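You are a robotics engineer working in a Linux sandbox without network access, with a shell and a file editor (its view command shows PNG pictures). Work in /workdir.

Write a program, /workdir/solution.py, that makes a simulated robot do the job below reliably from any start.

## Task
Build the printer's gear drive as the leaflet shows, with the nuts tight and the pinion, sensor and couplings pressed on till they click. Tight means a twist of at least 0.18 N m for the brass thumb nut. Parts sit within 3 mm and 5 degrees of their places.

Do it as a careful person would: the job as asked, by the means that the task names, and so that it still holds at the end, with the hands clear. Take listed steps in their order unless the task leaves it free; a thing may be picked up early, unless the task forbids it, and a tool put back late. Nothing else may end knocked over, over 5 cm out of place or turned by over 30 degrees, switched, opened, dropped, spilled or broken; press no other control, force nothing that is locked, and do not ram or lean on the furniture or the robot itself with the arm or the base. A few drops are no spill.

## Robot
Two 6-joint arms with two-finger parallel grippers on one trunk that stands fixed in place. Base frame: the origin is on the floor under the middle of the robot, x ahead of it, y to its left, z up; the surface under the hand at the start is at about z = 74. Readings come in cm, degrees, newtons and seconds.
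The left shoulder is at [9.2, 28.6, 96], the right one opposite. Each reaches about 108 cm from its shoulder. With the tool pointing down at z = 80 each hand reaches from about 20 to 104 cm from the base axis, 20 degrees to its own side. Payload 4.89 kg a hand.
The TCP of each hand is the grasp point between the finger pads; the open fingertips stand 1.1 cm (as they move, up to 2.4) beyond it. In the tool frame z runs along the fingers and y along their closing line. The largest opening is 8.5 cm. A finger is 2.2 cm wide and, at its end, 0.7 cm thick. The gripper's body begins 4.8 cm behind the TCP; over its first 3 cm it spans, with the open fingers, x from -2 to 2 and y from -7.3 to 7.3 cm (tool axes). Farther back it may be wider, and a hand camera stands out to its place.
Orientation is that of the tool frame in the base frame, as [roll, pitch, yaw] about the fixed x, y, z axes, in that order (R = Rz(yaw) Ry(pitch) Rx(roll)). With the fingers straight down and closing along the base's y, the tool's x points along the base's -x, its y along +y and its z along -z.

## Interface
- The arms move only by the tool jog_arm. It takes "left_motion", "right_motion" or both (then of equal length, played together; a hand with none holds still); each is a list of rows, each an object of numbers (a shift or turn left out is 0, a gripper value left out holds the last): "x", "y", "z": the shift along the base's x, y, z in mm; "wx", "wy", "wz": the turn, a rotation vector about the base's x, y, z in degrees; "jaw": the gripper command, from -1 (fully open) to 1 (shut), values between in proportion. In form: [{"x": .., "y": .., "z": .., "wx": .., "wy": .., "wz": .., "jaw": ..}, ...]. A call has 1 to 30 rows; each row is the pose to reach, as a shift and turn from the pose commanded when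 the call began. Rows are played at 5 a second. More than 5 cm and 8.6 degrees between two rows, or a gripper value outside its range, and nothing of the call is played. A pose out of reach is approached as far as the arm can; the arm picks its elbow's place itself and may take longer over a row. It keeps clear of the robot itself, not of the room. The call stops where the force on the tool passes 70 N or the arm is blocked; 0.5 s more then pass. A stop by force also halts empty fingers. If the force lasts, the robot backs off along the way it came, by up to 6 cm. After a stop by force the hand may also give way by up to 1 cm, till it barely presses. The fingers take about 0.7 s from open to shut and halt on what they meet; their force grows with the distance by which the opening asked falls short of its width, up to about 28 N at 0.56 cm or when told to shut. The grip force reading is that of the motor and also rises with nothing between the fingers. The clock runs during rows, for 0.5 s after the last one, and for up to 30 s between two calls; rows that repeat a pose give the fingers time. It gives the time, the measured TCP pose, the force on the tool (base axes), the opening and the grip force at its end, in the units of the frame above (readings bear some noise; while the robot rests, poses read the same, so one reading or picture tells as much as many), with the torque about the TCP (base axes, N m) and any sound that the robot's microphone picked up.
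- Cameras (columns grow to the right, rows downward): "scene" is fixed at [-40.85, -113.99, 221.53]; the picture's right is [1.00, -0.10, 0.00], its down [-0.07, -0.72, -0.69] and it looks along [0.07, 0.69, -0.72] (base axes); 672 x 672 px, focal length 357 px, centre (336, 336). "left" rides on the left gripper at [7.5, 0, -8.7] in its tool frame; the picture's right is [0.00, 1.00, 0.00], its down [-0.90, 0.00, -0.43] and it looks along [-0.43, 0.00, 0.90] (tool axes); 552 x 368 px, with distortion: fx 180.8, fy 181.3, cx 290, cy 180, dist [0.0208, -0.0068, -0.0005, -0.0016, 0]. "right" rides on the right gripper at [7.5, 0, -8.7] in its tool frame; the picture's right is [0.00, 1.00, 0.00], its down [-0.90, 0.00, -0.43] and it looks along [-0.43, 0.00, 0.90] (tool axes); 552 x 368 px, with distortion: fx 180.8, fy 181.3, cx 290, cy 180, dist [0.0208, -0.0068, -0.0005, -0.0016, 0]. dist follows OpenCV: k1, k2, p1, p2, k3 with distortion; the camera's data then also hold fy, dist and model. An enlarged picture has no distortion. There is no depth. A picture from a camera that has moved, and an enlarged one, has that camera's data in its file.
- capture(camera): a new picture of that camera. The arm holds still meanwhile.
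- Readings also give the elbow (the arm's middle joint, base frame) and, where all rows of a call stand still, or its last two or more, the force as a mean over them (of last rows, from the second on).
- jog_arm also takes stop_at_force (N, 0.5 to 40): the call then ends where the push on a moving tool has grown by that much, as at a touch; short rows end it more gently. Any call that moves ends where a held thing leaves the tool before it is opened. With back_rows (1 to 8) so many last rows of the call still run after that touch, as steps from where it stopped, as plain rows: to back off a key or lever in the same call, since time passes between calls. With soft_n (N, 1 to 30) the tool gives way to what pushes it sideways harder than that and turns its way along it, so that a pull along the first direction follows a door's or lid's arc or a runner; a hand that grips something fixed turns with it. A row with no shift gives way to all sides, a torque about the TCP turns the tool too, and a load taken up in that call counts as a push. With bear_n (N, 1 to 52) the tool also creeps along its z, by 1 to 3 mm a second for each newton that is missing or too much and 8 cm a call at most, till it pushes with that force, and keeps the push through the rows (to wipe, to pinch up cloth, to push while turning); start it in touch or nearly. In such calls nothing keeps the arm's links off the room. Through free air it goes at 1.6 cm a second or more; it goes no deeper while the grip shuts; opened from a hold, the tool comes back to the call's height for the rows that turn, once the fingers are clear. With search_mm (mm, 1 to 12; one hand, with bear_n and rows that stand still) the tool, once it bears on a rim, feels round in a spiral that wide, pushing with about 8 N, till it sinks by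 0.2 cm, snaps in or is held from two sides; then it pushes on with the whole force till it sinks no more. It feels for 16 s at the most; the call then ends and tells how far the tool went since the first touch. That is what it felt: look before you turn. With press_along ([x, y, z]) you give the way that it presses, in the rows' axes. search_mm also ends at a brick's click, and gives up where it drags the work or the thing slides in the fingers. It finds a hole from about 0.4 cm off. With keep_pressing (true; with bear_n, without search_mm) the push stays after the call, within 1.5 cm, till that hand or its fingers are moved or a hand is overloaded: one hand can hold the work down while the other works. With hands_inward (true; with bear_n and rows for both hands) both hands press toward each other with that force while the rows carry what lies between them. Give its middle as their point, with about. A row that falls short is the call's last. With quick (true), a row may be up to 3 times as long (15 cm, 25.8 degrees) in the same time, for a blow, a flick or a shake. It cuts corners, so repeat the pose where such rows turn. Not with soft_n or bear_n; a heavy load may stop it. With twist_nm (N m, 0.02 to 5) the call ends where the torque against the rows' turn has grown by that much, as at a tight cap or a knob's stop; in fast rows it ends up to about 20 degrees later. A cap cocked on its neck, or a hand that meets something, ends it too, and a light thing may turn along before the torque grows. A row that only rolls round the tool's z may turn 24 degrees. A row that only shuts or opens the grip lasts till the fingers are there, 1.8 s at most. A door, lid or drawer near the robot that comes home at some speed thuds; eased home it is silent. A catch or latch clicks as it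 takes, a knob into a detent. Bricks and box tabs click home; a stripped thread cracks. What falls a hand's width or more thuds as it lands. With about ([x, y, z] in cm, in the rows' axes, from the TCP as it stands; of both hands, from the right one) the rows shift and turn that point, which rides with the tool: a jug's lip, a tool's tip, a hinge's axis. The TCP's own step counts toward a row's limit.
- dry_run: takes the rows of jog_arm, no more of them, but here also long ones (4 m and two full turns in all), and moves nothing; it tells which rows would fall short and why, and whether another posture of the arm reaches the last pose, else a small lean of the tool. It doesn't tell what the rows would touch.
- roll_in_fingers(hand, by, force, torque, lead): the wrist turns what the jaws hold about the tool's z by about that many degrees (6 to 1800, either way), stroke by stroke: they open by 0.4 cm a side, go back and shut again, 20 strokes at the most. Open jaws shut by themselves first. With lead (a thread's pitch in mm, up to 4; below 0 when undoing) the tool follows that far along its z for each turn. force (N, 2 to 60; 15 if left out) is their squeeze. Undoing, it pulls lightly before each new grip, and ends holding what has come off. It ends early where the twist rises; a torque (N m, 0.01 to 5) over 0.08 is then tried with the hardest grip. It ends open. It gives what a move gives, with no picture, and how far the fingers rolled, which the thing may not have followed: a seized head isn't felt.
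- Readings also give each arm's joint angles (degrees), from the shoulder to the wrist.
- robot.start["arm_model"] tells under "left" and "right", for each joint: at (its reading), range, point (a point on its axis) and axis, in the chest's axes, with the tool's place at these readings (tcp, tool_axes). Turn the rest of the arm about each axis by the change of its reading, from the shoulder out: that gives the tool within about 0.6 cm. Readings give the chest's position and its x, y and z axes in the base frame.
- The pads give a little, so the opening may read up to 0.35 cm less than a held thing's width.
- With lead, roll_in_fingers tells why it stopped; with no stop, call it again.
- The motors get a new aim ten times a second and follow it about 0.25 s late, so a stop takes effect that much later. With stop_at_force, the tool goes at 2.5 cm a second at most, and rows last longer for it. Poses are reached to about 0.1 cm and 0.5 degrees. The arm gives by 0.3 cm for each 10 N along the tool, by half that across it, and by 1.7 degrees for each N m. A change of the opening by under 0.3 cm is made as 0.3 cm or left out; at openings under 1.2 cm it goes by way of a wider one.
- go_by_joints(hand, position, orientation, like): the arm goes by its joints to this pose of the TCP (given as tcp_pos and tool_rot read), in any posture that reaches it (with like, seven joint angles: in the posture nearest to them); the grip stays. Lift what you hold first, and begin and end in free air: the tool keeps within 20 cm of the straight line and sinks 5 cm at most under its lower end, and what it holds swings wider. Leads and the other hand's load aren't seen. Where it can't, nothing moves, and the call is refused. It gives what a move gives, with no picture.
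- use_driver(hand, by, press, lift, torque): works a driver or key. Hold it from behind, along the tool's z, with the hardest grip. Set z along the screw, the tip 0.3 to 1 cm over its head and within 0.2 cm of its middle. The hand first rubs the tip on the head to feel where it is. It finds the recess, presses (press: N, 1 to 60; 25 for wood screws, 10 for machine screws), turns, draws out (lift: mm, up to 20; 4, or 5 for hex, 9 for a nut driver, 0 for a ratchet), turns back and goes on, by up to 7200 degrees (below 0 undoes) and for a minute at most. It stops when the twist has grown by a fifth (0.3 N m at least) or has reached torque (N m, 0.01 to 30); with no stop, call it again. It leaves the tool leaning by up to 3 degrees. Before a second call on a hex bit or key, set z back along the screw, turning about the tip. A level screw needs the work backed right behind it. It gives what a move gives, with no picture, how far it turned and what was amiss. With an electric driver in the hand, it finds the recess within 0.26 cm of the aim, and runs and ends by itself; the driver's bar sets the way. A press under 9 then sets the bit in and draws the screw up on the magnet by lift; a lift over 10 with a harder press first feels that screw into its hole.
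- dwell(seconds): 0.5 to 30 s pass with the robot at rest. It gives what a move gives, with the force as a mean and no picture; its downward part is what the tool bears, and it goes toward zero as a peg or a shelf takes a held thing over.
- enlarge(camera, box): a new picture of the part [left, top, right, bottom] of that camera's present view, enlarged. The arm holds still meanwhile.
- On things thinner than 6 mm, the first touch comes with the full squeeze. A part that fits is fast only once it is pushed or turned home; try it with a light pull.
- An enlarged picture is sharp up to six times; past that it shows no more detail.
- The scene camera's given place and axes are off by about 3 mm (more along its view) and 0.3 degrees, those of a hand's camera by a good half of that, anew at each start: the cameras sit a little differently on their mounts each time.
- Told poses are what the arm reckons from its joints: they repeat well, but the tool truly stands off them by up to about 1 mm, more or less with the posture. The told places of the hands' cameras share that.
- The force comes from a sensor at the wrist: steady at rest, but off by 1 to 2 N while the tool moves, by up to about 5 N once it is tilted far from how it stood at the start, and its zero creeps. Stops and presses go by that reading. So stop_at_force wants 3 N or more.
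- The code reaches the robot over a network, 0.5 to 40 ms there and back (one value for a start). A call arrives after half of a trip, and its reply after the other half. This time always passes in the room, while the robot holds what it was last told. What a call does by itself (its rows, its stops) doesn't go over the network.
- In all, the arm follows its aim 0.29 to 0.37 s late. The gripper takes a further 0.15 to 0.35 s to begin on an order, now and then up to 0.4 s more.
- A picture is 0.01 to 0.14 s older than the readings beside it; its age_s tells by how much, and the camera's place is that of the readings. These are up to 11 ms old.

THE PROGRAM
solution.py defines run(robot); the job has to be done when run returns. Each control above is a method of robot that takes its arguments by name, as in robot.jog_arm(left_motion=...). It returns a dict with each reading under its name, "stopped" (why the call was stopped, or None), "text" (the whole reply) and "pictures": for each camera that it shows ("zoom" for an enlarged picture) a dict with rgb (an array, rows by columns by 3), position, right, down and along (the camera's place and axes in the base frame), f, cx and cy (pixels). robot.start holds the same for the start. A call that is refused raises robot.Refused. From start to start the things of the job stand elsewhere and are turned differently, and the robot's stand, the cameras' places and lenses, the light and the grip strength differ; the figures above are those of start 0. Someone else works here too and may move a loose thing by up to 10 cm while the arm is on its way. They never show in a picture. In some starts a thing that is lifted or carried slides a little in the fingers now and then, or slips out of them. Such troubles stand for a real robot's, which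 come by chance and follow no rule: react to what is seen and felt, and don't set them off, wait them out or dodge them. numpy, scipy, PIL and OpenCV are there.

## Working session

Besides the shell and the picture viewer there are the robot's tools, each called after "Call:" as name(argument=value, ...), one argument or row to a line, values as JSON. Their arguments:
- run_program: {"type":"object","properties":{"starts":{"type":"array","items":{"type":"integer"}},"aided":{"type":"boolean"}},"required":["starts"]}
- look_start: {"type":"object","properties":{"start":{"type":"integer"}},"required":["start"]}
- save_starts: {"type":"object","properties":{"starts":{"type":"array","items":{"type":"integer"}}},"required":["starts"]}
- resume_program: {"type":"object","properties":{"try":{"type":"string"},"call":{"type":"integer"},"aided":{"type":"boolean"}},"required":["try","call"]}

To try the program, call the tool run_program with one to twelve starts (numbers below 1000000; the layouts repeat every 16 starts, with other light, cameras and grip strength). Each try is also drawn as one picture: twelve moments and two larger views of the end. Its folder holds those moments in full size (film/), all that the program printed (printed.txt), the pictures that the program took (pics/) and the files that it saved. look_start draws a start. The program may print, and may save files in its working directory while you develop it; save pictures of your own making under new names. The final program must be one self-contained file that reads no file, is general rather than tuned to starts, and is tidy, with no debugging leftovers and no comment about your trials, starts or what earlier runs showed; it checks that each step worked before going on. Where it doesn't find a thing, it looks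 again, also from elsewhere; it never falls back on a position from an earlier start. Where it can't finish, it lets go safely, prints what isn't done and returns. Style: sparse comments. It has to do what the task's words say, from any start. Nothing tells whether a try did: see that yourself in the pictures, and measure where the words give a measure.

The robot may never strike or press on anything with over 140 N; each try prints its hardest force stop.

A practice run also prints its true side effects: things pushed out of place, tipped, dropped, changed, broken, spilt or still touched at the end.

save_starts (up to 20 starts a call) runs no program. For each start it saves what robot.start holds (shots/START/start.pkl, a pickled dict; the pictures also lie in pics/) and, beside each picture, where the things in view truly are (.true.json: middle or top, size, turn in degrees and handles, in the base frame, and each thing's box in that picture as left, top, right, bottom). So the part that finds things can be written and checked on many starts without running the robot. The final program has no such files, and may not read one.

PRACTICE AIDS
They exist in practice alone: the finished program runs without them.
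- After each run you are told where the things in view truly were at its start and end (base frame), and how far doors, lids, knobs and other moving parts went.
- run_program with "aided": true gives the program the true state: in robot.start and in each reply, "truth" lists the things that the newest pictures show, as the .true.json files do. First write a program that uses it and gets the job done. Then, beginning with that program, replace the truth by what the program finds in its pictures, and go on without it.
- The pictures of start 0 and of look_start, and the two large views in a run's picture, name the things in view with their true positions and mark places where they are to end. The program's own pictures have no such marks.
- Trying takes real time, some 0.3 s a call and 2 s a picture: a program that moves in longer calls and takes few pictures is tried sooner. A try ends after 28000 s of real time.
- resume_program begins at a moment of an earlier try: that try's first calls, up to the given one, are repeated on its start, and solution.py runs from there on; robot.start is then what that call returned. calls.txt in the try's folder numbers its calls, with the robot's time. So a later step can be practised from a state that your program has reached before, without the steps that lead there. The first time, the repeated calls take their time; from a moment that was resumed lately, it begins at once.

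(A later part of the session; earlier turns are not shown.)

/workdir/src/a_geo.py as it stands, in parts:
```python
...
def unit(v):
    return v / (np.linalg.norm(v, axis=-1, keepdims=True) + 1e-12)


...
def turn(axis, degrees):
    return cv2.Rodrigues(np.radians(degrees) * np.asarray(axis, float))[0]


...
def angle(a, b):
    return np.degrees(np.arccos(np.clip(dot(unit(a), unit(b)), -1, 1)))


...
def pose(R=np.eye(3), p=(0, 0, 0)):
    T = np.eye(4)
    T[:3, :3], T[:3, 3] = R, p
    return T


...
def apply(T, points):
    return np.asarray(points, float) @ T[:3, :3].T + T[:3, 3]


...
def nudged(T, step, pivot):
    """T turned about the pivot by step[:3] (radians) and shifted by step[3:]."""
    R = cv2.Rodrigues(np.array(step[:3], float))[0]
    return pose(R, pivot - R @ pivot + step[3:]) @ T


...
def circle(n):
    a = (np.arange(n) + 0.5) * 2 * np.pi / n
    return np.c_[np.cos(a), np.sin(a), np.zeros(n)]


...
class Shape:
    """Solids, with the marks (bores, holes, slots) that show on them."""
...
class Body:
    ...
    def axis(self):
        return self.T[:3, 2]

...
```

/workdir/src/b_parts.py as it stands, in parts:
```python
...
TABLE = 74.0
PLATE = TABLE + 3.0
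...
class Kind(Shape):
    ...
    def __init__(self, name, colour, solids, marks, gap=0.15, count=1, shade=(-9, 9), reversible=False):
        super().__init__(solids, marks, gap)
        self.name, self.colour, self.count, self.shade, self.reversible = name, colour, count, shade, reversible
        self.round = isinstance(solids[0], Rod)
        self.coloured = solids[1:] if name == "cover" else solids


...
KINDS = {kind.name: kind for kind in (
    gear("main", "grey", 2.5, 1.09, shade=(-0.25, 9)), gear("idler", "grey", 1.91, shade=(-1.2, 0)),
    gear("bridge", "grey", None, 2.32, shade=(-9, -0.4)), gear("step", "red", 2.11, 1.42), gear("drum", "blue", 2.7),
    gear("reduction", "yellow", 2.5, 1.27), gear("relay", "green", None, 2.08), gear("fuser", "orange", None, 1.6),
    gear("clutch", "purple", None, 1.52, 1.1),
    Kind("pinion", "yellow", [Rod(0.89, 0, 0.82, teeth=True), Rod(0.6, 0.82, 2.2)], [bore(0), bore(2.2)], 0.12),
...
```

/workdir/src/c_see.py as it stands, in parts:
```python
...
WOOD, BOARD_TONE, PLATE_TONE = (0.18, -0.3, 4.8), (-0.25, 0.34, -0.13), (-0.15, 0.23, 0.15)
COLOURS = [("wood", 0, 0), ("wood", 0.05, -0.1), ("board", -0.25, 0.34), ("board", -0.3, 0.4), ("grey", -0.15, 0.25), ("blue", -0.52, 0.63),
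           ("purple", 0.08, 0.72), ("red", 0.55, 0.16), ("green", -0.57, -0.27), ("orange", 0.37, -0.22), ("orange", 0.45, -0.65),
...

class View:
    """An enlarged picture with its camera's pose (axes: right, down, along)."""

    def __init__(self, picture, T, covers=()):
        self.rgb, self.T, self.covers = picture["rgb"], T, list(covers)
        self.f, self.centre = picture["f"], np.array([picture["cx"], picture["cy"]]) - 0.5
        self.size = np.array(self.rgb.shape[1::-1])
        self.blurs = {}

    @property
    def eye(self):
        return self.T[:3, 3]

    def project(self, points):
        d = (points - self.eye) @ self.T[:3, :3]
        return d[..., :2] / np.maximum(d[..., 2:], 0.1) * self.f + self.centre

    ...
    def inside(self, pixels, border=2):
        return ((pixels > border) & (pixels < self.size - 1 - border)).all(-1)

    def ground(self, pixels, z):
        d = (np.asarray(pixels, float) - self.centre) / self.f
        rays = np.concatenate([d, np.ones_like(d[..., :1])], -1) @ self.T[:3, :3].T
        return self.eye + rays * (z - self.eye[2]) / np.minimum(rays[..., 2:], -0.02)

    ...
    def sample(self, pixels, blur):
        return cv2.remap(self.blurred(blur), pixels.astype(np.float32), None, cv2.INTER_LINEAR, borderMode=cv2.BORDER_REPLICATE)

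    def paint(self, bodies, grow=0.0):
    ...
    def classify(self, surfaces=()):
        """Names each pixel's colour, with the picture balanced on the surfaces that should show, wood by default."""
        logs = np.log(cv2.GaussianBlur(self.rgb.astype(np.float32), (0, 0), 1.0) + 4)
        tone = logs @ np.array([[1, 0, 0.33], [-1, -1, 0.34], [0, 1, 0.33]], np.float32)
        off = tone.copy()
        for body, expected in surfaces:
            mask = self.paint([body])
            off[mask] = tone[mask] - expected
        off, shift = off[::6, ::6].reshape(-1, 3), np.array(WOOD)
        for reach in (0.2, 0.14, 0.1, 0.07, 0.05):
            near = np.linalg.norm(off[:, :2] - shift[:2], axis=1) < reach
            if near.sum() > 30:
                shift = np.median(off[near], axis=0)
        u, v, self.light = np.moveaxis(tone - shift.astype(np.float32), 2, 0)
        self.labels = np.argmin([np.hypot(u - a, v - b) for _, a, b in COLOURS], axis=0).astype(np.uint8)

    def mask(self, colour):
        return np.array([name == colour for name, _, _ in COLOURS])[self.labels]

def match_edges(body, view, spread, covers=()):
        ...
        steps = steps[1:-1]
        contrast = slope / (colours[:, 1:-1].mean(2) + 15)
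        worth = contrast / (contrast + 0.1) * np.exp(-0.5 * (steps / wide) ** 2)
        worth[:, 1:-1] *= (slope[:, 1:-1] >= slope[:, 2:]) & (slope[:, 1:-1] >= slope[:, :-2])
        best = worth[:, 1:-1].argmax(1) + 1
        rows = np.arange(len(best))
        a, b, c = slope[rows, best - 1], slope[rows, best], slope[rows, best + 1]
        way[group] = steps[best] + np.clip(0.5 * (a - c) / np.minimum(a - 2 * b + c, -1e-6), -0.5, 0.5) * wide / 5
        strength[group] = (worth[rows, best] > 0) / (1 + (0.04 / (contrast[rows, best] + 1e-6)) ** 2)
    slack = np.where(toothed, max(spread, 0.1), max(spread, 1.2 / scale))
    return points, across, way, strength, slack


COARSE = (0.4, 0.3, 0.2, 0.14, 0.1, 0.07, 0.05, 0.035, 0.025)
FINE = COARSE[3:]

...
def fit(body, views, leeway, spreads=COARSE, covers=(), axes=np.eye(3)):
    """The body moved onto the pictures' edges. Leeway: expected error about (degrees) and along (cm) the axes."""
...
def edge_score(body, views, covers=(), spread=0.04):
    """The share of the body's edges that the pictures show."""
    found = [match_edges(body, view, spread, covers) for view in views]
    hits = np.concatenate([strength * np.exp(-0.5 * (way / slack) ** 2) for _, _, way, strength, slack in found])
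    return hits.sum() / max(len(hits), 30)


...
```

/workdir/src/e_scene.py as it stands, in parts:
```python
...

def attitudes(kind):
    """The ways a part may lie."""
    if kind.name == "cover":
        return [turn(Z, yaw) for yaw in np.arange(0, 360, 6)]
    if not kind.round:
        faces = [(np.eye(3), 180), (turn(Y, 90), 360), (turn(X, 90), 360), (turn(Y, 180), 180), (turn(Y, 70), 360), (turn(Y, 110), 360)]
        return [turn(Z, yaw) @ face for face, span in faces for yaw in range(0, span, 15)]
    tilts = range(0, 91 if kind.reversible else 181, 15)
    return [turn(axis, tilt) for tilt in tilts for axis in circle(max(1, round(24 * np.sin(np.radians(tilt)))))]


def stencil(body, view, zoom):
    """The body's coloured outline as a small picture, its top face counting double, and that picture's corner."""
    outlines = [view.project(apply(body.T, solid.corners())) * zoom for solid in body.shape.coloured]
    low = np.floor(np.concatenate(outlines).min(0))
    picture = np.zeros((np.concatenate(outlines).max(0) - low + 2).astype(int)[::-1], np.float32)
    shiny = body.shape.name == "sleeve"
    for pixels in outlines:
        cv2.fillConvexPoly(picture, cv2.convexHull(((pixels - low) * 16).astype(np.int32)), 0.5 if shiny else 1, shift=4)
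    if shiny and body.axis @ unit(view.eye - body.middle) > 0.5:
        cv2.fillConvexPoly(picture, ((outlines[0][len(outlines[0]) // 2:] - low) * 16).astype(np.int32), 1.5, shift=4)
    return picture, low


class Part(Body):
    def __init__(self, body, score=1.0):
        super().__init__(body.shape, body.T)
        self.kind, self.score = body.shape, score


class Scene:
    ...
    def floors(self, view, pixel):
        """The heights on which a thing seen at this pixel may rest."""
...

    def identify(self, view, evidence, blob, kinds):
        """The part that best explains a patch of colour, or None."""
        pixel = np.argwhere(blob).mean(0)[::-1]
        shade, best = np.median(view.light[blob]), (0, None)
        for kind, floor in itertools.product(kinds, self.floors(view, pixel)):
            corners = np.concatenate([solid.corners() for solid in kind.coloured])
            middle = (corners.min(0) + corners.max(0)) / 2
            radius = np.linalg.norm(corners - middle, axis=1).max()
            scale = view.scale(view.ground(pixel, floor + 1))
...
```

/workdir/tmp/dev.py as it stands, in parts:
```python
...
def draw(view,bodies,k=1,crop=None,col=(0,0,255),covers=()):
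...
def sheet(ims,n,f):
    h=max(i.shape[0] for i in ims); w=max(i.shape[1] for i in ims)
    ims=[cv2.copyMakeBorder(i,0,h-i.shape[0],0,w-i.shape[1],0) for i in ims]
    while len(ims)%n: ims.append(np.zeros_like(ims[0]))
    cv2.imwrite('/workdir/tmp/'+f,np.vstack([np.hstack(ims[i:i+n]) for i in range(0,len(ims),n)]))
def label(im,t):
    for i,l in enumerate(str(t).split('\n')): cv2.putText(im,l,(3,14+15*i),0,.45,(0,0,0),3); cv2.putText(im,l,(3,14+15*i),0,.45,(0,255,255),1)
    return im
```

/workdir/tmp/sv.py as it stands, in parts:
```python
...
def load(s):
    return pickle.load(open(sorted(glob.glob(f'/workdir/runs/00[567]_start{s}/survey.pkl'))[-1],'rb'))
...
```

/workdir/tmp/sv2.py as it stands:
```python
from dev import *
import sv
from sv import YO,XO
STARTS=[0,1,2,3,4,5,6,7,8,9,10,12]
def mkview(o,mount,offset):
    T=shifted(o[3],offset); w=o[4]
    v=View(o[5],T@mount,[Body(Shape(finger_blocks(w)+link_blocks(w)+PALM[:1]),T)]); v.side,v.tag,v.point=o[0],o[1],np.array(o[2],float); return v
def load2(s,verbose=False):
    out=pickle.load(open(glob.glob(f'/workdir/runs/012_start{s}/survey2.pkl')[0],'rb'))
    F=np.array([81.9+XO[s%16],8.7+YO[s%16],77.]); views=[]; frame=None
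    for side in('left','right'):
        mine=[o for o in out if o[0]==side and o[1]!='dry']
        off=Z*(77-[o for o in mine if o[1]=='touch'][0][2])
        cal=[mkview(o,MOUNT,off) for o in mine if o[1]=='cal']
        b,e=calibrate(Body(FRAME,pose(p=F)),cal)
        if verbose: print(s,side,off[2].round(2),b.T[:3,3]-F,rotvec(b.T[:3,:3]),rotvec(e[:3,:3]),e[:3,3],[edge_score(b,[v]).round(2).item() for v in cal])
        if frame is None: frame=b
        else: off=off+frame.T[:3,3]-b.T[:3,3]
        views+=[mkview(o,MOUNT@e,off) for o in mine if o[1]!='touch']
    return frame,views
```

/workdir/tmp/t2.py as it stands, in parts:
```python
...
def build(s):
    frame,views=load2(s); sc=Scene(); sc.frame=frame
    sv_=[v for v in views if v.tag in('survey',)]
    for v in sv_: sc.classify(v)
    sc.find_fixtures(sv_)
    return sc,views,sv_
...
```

View /workdir/tmp/m0.png

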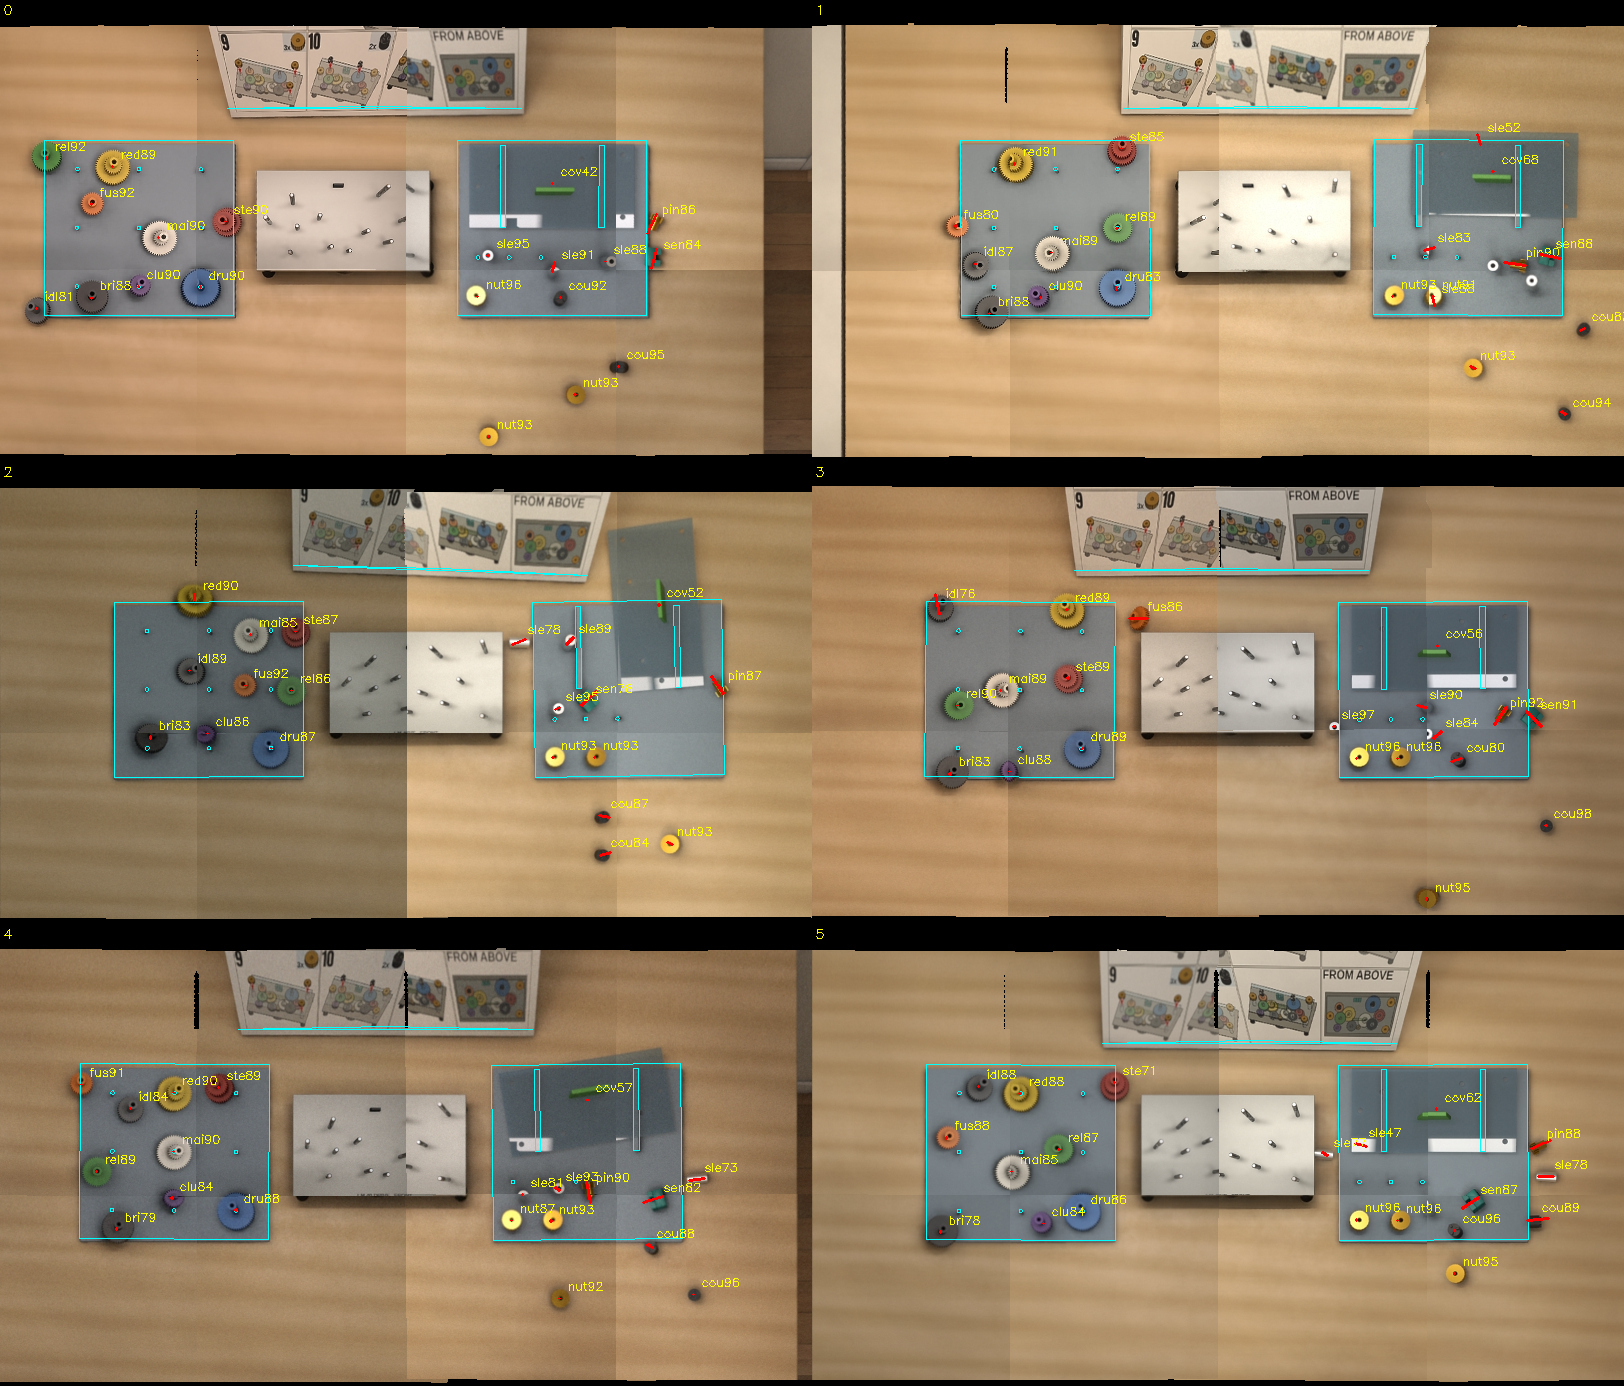

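```bash
cd /workdir; python3 - <<'E'
s=open('src/b_parts.py').read()
s=s.replace('''        self.coloured = solids[1:] if name == "cover" else solids
''','''        self.coloured = Shape(solids[1:] if name == "cover" else solids)
        self.attitudes = [R for family in self.families() for R in family]
        self.starts = np.cumsum([0] + [len(family) for family in self.families()])
        self.centre = np.average([s.middle for s in solids], axis=0, weights=[s.half.prod() for s in solids])
        self.lowest = min(self.lift(R) for R in self.attitudes)

    def families(self):
        """The ways it may lie, each with its turns about the vertical."""
        if self.name == "cover":
            return [[turn(Z, yaw) for yaw in range(0, 360, 6)]]
        if not self.round:
            faces = [turn(X, 90)] + [turn(Y, tilt) for tilt in (0, 70, 90, 110, 180)]
            return [[turn(Z, yaw) @ face for yaw in range(0, 360, 15)] for face in faces]
        tilts = range(0, 91 if self.reversible else 181, 15)
        return [[turn(axis, tilt) for axis in circle(max(1, round(24 * np.sin(np.radians(tilt)))))] for tilt in tilts]

    def lift(self, R):
        return ((self.centre - self.corners) @ R[2]).max()

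    def odds(self, R):
        """How likely it is to rest this way."""
        if R[2, 2] > 0.993:
            return 1.0
        return np.exp((self.lowest - self.lift(R)) / 2.5) * (0.92 if R[2, 2] > -0.5 else 0.8)
''')
s=s.replace('''        self.starts = np.cumsum([0] + [len(family) for family in self.families()])
''','')
s=s.replace('''        self.attitudes = [R for family in self.families() for R in family]
''','''        self.attitudes = self.families()
''').replace("min(self.lift(R) for R in self.attitudes)","min(self.lift(family[0]) for family in self.attitudes)")
open('src/b_parts.py','w').write(s)

s=open('src/c_see.py').read()
s=s.replace('''axis=0).astype(np.uint8)
''','''axis=0).astype(np.uint8)
        glare = (self.rgb[..., :2].min(2) > 240) & (self.rgb[..., 2] > 150)
        self.labels[glare] = np.where(self.rgb[..., 2][glare] > 225, 0, 1)
''')
a=s.index('COLOURS = ');b=s.index('\n\n\nclass View')
s=s[:a]+'''COLOURS = [("grey", -0.15, 0.25), ("yellow", -0.02, -0.46), ("yellow", 0.1, -0.8), ("wood", 0, 0), ("wood", 0.05, -0.1),
           ("board", -0.25, 0.34), ("board", -0.3, 0.4), ("blue", -0.52, 0.63), ("purple", 0.08, 0.72), ("red", 0.55, 0.16),
           ("green", -0.57, -0.27), ("orange", 0.37, -0.22), ("orange", 0.45, -0.65), ("teal", -0.89, 0.23)]'''+s[b:]
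open('src/c_see.py','w').write(s)

s=open('src/e_scene.py').read()
a=s.index('def attitudes(');b=s.index('def stencil')
s=s[:a]+s[b:]
s=s.replace("for solid in body.shape.coloured]","for solid in body.shape.coloured.solids]")
a=s.index('    def identify(')
s=s[:a]+'''    def guesses(self, view, evidence, blob, kind, floor):
        """The few poses of a part on this floor whose outlines suit a patch of colour best."""
        pixel, middle = np.argwhere(blob).mean(0)[::-1], kind.coloured.middle
        radius = kind.coloured.radius * view.scale(view.ground(pixel, floor + 1))
        if not 0.25 < blob.sum() / radius ** 2 < 14:
            return []
        zoom = min(1.0, 14 / radius)
        reach = int(zoom * (2 * radius + 0.5 * np.sqrt(blob.sum())))
        origin = np.round(pixel * zoom) - reach
        patch = cv2.warpAffine(evidence, np.c_[np.eye(2) * zoom, -origin], (2 * reach, 2 * reach))
        found = []
        for family in kind.attitudes:
            height = floor - (kind.corners @ family[0][2]).min() + middle @ family[0][2]
            tries = []
            for R in family:
                picture, low = stencil(Body(kind, pose(R, view.ground(pixel, height) - R @ middle)), view, zoom)
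                if max(picture.shape) < 2 * reach:
                    _, gain, _, at = cv2.minMaxLoc(cv2.matchTemplate(patch, picture, cv2.TM_CCORR))
                    T = pose(R, view.ground(pixel + (origin + at - low) / zoom, height) - R @ middle)
                    tries.append((gain * kind.odds(R), T))
            found += sorted(tries, key=lambda t: -t[0])[:4 if kind.name == "cover" else 2]
        order = sorted(range(len(found)), key=lambda i: -found[i][0])[:5]
        return [Body(kind, T) for i, (gain, T) in enumerate(found) if gain > 0 and (i in order or T[2, 2] > 0.999)]

    def identify(self, view, evidence, blob, kinds):
        """The part that best explains a patch of colour, or None."""
        shade, best = np.median(view.light[blob]), (0, None)
        for kind, floor in itertools.product(kinds, self.floors(view, np.argwhere(blob).mean(0)[::-1])):
            if not kind.shade[0] < shade < kind.shade[1]:
                continue
            for body in self.guesses(view, evidence, blob, kind, floor + 0.8 * (kind.name == "cover" and floor < PLATE)):
                covers = self.covers(view, body)
                body = fit(body, [view], (12, 12, 12, 0.5, 0.5, 0.3), COARSE[1:-2], covers)
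                score = edge_score(body, [view], covers, 0.05)
                picture, low = stencil(body, view, 1.0)
                shown = cv2.warpAffine(evidence, np.c_[np.eye(2), -low], picture.shape[::-1]) * picture
                fill = np.maximum(shown, 0).sum() / picture.sum()
                merit = np.maximum(shown, 0.5 * shown).sum() * score ** 3 * kind.odds(body.T[:3, :3])
                if fill > 0.4 and score > (0.3 if kind.name == "cover" else 0.5) and merit > best[0]:
                    best = merit, Part(body, score)
        return best[1]

    def scan(self, view):
        """Checks the known loose parts in a picture, and looks in it for others."""
        self.classify(view)
        hidden = view.paint(view.covers, 0.3)
        for part in list(self.loose):
            pixels = view.project(apply(part.T, part.kind.coloured.corners))
            if view.inside(pixels).all() and not hidden[tuple(pixels.astype(int).T[::-1])].any():
                covers = self.covers(view, part)
                moved = fit(part, [view], (4, 4, 4, 0.3, 0.3, 0.2), FINE[:3], covers)
                if edge_score(moved, [view], covers, 0.05) < max(0.8 * part.score, 0.7 * (part.kind.name != "cover")):
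                    self.loose.remove(part)
        scale = view.scale(view.ground(view.size / 2, TABLE + 1))
        wanted = [kind for kind in KINDS.values() if sum(part.kind is kind for part in self.mounted) < kind.count]
        for colour in sorted({kind.colour for kind in wanted}, key=lambda colour: (colour == "grey", colour)):
            tried = np.zeros(view.labels.shape, bool)
            for _ in range(12):
                evidence = self.evidence(view, colour)
                smooth = cv2.GaussianBlur(((evidence > 0) & ~tried).astype(np.float32), (0, 0), 0.2 * scale)
                _, blobs, stats, _ = cv2.connectedComponentsWithStats((smooth > 0.5).astype(np.uint8))
                areas = stats[:, cv2.CC_STAT_AREA] / scale ** 2
                areas[0] = areas[areas > 90] = 0
                if areas.max() < 0.6:
                    break
                blob = blobs == areas.argmax()
                part = self.identify(view, evidence, blob, [kind for kind in wanted if kind.colour == colour])
                self.loose += [part] * bool(part)
                tried |= view.paint([part], 0.2) if part and (view.paint([part]) & blob).any() else blob
        view.blurs.clear()

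    def missing(self, kind):
        return kind.count - sum(part.kind is kind for part in self.loose + self.mounted)
'''
open('src/e_scene.py','w').write(s)
E
cd tmp; python3 t2.py
```

```text
0 6.7 missing [('idler', -1), ('sleeve', -1), ('coupling', -2)] low [('idler', 0.51)] bad [('sleeve', [0.7, -0.3, 0.1], 28, 0, 0.91), ('sensor', [-0.0, 0.0, -0.4], 93, 109, 0.9)]
1 7.3 missing [] low [] bad [('idler', [-0.1, -0.0, 0.5], 17, 0, 0.81), ('sleeve', [0.5, 0.0, 0.1], 18, 0, 0.89)]
2 5.8 missing [('coupling', -1)] low [('coupling', 0.55)] bad [('sleeve', [-0.1, -0.1, 0.9], 44, 90, 0.79), ('coupling', [0.1, 0.0, 0.5], 29, 0, 0.86)]
3 6.2 missing [] low [] bad []
4 6.2 missing [('bridge', -1)] low [('cover', 0.59), ('bridge', 0.58)] bad [('sleeve', [-0.1, -0.1, 0.7], 61, 90, 0.76), ('sleeve', [0.7, -0.2, 0.2], 29, 0, 0.91), ('coupling', [0.1, 0.1, 0.3], 18, 0, 0.88)]
5 6.4 missing [('sleeve', -1), ('coupling', -1)] low [('coupling', 0.55)] bad [('step', [-0.1, 0.0, 0.5], 15, 0, 0.81), ('sleeve', [-0.3, -0.5, 0.8], 2, 90, 0.73), ('sleeve', [-0.2, 0.2, 0.9], 45, 90, 0.82)]
6 6.2 missing [('bridge', -1), ('pinion', -1), ('nut', 1)] low [('bridge', 0.54), ('pinion', 0.53)] bad [('step', [0.2, -0.2, -0.5], 1, 16, 0.76), ('nut', [-11.5, -4.0, -0.6], 3, 0, 0.95), ('pinion', [-0.0, 0.3, 0.4], 1, 90, 0.86)]
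7 6.2 missing [('idler', -1)] low [('cover', 0.57), ('idler', 0.52)] bad [('idler', [0.2, -0.2, -0.3], 3, 13, 0.8), ('cover', [0.3, -0.3, -0.3], 7, 6, 0.57)]
8 5.5 missing [] low [('cover', 0.59)] bad [('drum', [-0.3, 0.0, 0.8], 14, 0, 0.65), ('nut', [-0.3, -0.1, -0.3], 5, 30, 0.91), ('coupling', [-0.2, -0.1, 0.3], 13, 0, 0.88)]
9 5.2 missing [] low [] bad [('main', [0.0, 0.1, 0.1], 2, 14, 0.82), ('sleeve', [-0.5, -0.2, 0.8], 1, 90, 0.74)]
10 6.0 missing [('idler', 1), ('coupling', -1)] low [('cover', 0.57)] bad [('idler', 'none'), ('sleeve', [2.1, -1.6, -0.3], 74, 0, 0.82), ('coupling', [-0.1, -0.1, 0.4], 15, 0, 0.95)]
12 5.7 missing [('sleeve', -1)] low [('sleeve', 0.5)] bad [('sleeve', [-0.2, -0.2, 0.9], 29, 90, 0.84)]
```

View /workdir/tmp/m1.png

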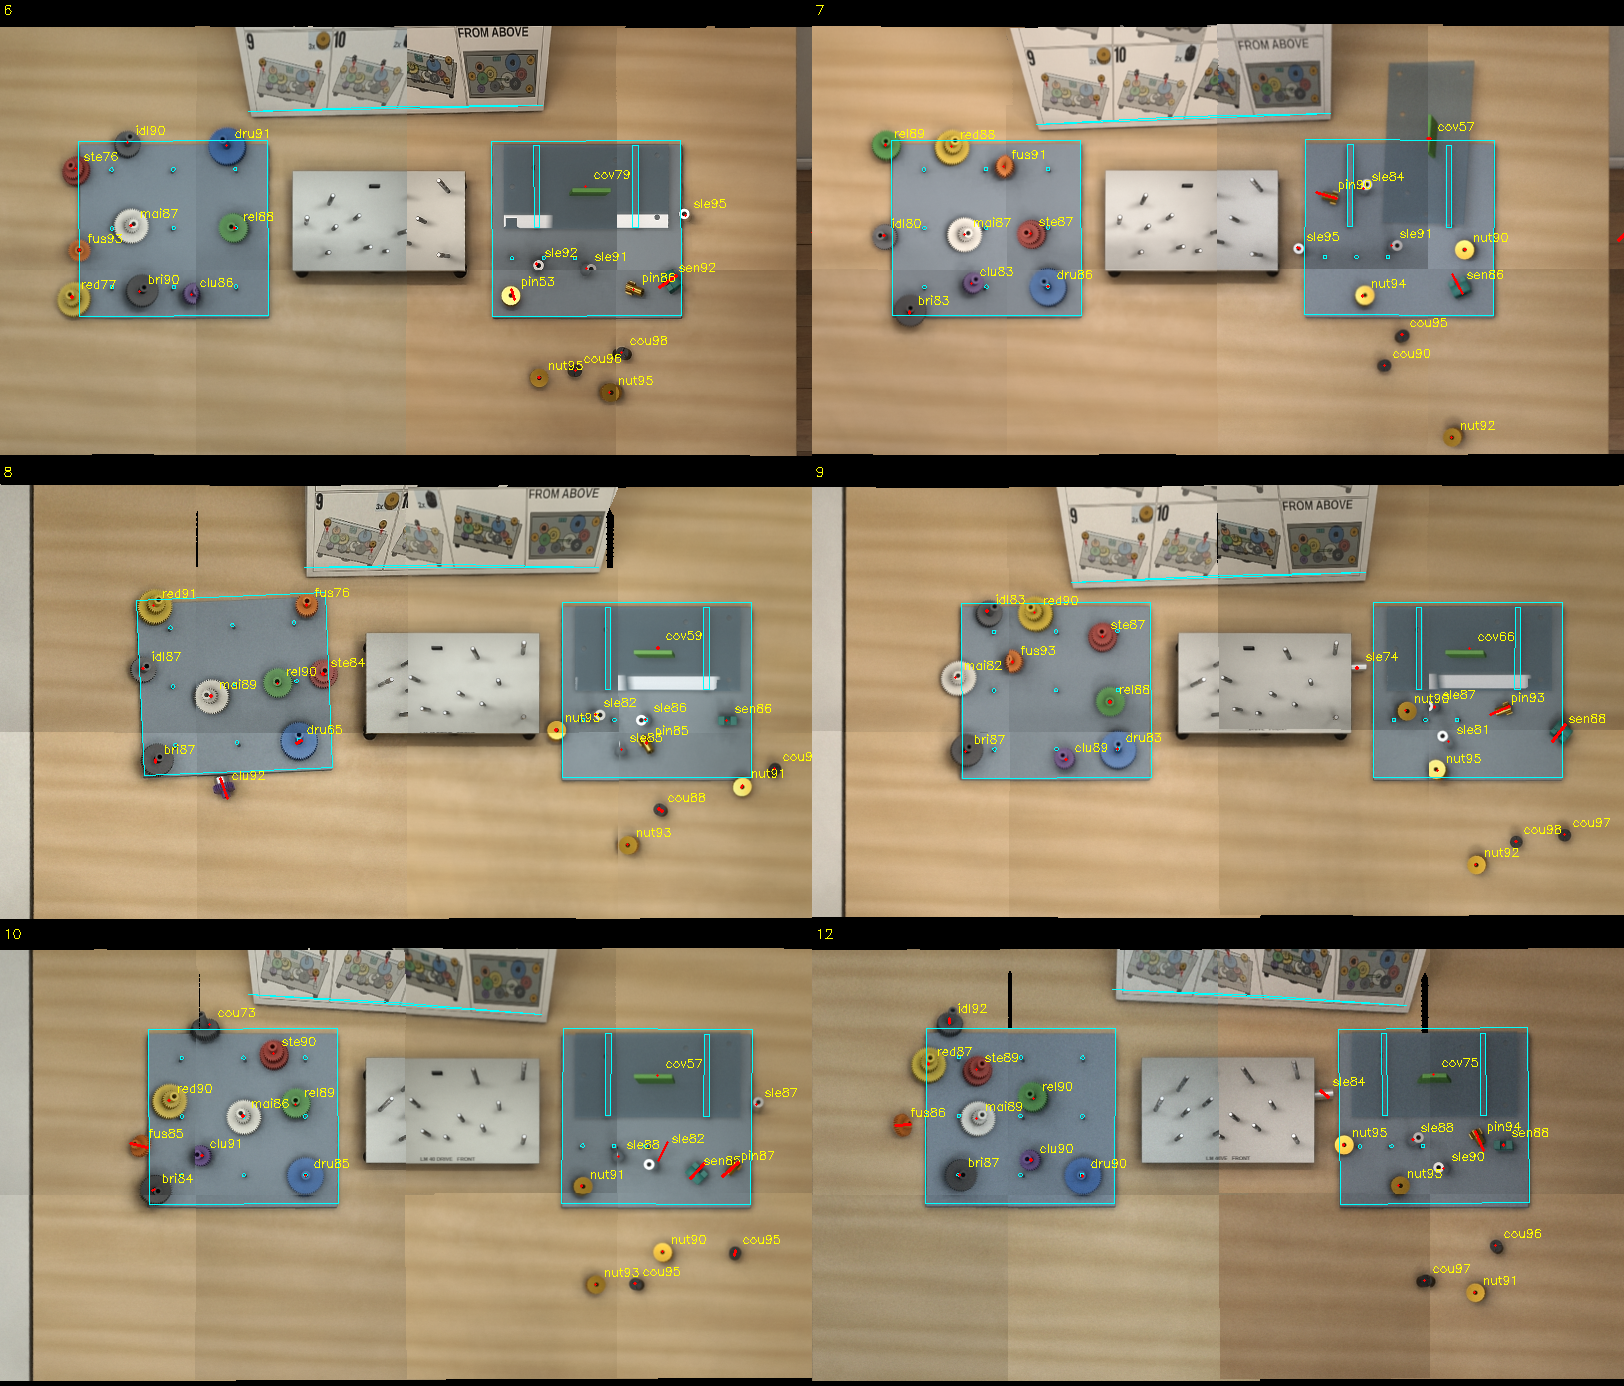

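```bash
cd /workdir; python3 - <<'E'
s=open('src/c_see.py').read()
s=s.replace('''        strength[group] = (worth[rows, best] > 0) / (1 + (0.04 / (contrast[rows, best] + 1e-6)) ** 2)
''','''        strength[group] = (worth[rows, best] > 0) / (1 + (0.04 / (contrast[rows, best] + 1e-6)) ** 2)
        if group is not toothed:
            cross = np.stack([unit(per_cm[group]), -unit(per_cm[group]), tangent[group], -tangent[group]], 1)
            round_it = view.sample((pixels[group] + way[group, None] * per_cm[group])[:, None] + cross, blur * scale)
            over, beside = ((round_it[:, ::2] - round_it[:, 1::2]) ** 2).sum(2).T
            strength[group] *= over / (over + 4 * beside + 1e-6)
''')
open('src/c_see.py','w').write(s)
s=open('src/e_scene.py').read()
s=s.replace("(i in order or T[2, 2] > 0.999)]","(i in order or T[2, 2] > 0.999 or abs(T[2, 2]) < 0.01)]")
s=s.replace("merit = np.maximum(shown, 0.5 * shown).sum() * score ** 3","merit = np.maximum(shown, 0.2 * shown).sum() * score ** 3")
s=s.replace("if fill > 0.4 and score > (0.3 if kind.name == \"cover\" else 0.5)","if fill > 0.3 and score > (0.3 if kind.name == \"cover\" else 0.45)")
s=s.replace("0.7 * (part.kind.name","0.6 * (part.kind.name")
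open('src/e_scene.py','w').write(s)
E
cd tmp; python3 t2.py; cat > t3.py <<'E'
from t2 import *
ims=[]
for s in ([int(a) for a in sys.argv[1:]] or STARTS):
    sc,views,sv_=build(s)
    for v in sv_: sc.scan(v)
    truth=sv.load(s)[1]
    for v in views:
        if v.tag!='close': continue
        sc.loose=[p for p in sc.loose if np.linalg.norm(p.middle-v.point)>2.5]
        t=time.time(); sc.scan(v); t=time.time()-t
        near=[p for p in sc.loose if np.linalg.norm(p.middle-v.point)<2.5]
        o=min(truth,key=lambda o:np.linalg.norm(v.point-o['centre']))
        if not near: ims.append(label(cv2.resize(v.rgb[::-1,::-1,::-1],(200,200)),f'{s} NONE')); continue
        p=max(near,key=lambda p:p.score)
        if o['tilt']==0 and angle(p.axis,Z)<4 and p.score>.7 and len(near)==1 and np.linalg.norm(p.middle-o['centre'])<.3: continue
        ims.append(label(cv2.resize(draw(v,[p],2,3.0),(200,200)),f"{s} {p.kind.name} {p.score:.2f} n{len(near)}\n{angle(p.axis,Z):.0f}/{o['tilt']} {t:.1f}s\n{(p.middle-o['centre']).round(1)}"))
sheet(ims,8,'m0.png')
E
python3 t3.py
```

```text
0 6.3 missing [('sensor', 1)] low [('sleeve', 0.49)] bad [('idler', [0.1, -0.2, -0.2], 2, 13, 0.67), ('pinion', [-0.0, 0.0, 0.4], 117, 97, 0.66), ('sensor', 'none')]
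1 9.3 missing [] low [('sensor', 0.54)] bad [('sleeve', [0.5, 0.0, 0.1], 18, 0, 0.79), ('coupling', [-0.1, 0.1, 0.3], 13, 0, 0.8)]
2 6.8 missing [('idler', -1)] low [('sleeve', 0.54), ('sensor', 0.49), ('idler', 0.52)] bad [('sleeve', [-0.1, -0.1, 0.9], 45, 90, 0.54), ('sleeve', [0.9, -0.4, 0.2], 31, 0, 0.86)]
3 6.6 missing [] low [('sensor', 0.49)] bad [('sleeve', [0.1, 0.7, 0.1], 26, 0, 0.88), ('sleeve', [0.8, -0.1, 0.1], 28, 0, 0.89)]
4 7.4 missing [('bridge', -1)] low [('cover', 0.45), ('bridge', 0.51), ('sensor', 0.54), ('sleeve', 0.49)] bad [('sleeve', [-0.1, -0.1, 0.7], 61, 90, 0.49), ('sleeve', [0.7, -0.3, 0.2], 29, 0, 0.87), ('coupling', [0.0, -0.1, 0.5], 31, 0, 0.67)]
5 7.9 missing [('idler', -2), ('sleeve', 1)] low [('idler', 0.46), ('sleeve', 0.51)] bad [('step', [-0.1, 0.0, 0.6], 15, 0, 0.75), ('sleeve', [0.4, -0.6, 0.2], 31, 0, 0.8), ('sleeve', [-7.7, -15.8, 1.6], 31, 90, 0.8), ('sleeve', [-0.3, 0.1, 0.9], 45, 90, 0.51)]
6 6.5 missing [('bridge', -1), ('nut', 1)] low [('sensor', 0.59), ('bridge', 0.45)] bad [('step', [0.2, -0.1, -0.4], 1, 16, 0.69), ('sleeve', [0.7, -0.1, 0.2], 28, 0, 0.91), ('sleeve', [0.2, 0.3, 0.1], 14, 0, 0.96), ('nut', [-11.5, -4.0, -0.6], 3, 0, 0.87)]
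7 8.0 missing [] low [('cover', 0.48), ('sensor', 0.56)] bad [('idler', [0.6, -0.3, 0.1], 17, 13, 0.65), ('sleeve', [0.8, 0.1, 0.2], 30, 0, 0.84)]
8 8.2 missing [] low [('cover', 0.52)] bad [('sleeve', [0.4, -0.7, 0.2], 31, 0, 0.83), ('sleeve', [0.6, -0.6, 0.2], 31, 0, 0.79), ('nut', [-0.3, -0.1, -0.3], 5, 30, 0.87), ('coupling', [-0.1, -0.0, 0.3], 13, 0, 0.79)]
9 7.3 missing [] low [('cover', 0.57), ('sleeve', 0.53), ('sensor', 0.57)] bad [('main', [0.0, 0.1, 0.2], 2, 14, 0.84), ('sleeve', [2.0, -1.4, -0.4], 74, 0, 0.69)]
10 7.2 missing [] low [('cover', 0.54), ('sensor', 0.58)] bad [('idler', [0.4, 0.2, 0.4], 74, 21, 0.63), ('coupling', [-0.1, -0.1, 0.4], 15, 0, 0.92)]
12 8.3 missing [] low [('sensor', 0.6)] bad []
```

View /workdir/tmp/m0.png

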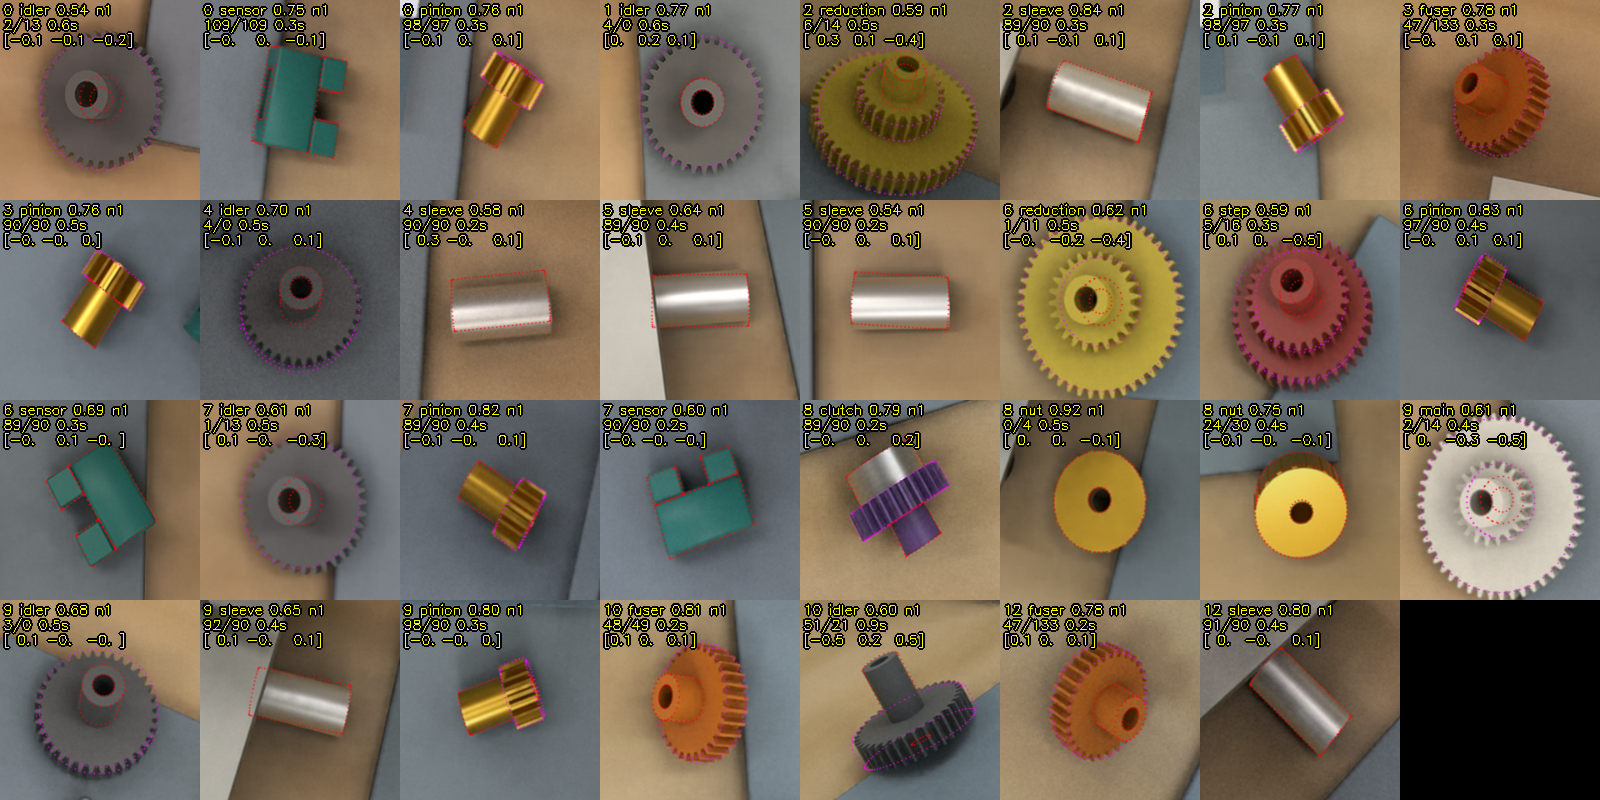

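```bash
cd /workdir; python3 - <<'E'
s=open('src/e_scene.py').read()
s=s.replace('''score > (0.3 if kind.name == "cover" else 0.45)''','''score > (0.45 if kind.colour in ("grey", "yellow") else 0.3)''')
s=s.replace('''< max(0.8 * part.score, 0.6 * (part.kind.name != "cover")):''','''< 0.8 * part.score:''')
s=s.replace('''class Part(Body):''','''def polish(body, views, covers=(), leeway=(20, 20, 20, 0.6, 0.6, 0.4)):
    """The best fit from starts round this pose, as a part with its score."""
    def tried(T, spreads):
        moved = fit(Body(body.shape, T), views, leeway, spreads, covers)
        return Part(moved, edge_score(moved, views, covers))

    best = max(tried(body.T, COARSE), tried(body.T, FINE), key=lambda part: part.score)
    tilt = 2 if body.shape.radius > 5 else 14
    for _ in range(3):
        if best.score > 0.85:
            break
        pivot = apply(best.T, body.shape.centre)
        steps = [np.r_[np.radians(tilt) * axis @ best.T[:3, :3].T, 0, 0, 0] for axis in circle(6)]
        steps += [np.r_[0, 0, 0, 0.25 * way] for way in circle(4) @ best.T[:3, [0, 2, 1] if abs(best.axis[2]) < 0.5 else [0, 1, 2]].T]
        other = max((tried(nudged(best.T, step, pivot), COARSE[2:]) for step in steps), key=lambda part: part.score)
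        if other.score < best.score + 0.02:
            break
        best = other
    return best


class Part(Body):''')
s=s.replace('''        steps += [np.r_[0, 0, 0, 0.25 * way] for way in circle(4) @ best.T[:3, [0, 2, 1] if abs(best.axis[2]) < 0.5 else [0, 1, 2]].T]
''','''        steps += [np.r_[0, 0, 0, 0.3 * way] for way in circle(4)]
''')
open('src/e_scene.py','w').write(s)
E
cd tmp; sed -i 's/        p=max(near,key=lambda p:p.score)/        p=max(near,key=lambda p:p.score); t=time.time(); p=polish(p,[v],sc.covers(v,p)); t=time.time()-t/' t3.py; python3 t3.py; cat > t4.py <<'E'
from t2 import *
ims=[]
pal=dict(grey=(200,200,200),yellow=(0,255,255),wood=(40,70,100),board=(120,70,40),blue=(255,0,0),purple=(200,0,200),red=(0,0,255),green=(0,200,0),orange=(0,130,255),teal=(170,170,0))
def lab(v): return np.array([pal[c[0]] for c in COLOURS],'u1')[v.labels][::-1,::-1]
if __name__=='__main__':
  for s,i in ((6,7),(5,4),(4,0)):
    sc,views,sv_=build(s); v=sv_[i]; ims+=[v.rgb[::-1,::-1,::-1],lab(v)]
    if s==6:
        c=v.project(np.array([71.6,-15,76.1])).astype(int); print(v.rgb[c[1],c[0]-14:c[0]+14:2])
  sheet(ims,2,'m1.png')
E
python3 t4.py
```

```text
[[ 96  94  93]
 [101  91  56]
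 [255 251 150]
 [255 244 135]
 [255 247 139]
 [253 245 141]
 [231 221 142]
 [ 46  22   0]
 [ 67  41  10]
 [ 40  23   0]
 [255 255 162]
 [254 248 145]
 [254 249 145]
 [254 249 146]]
```

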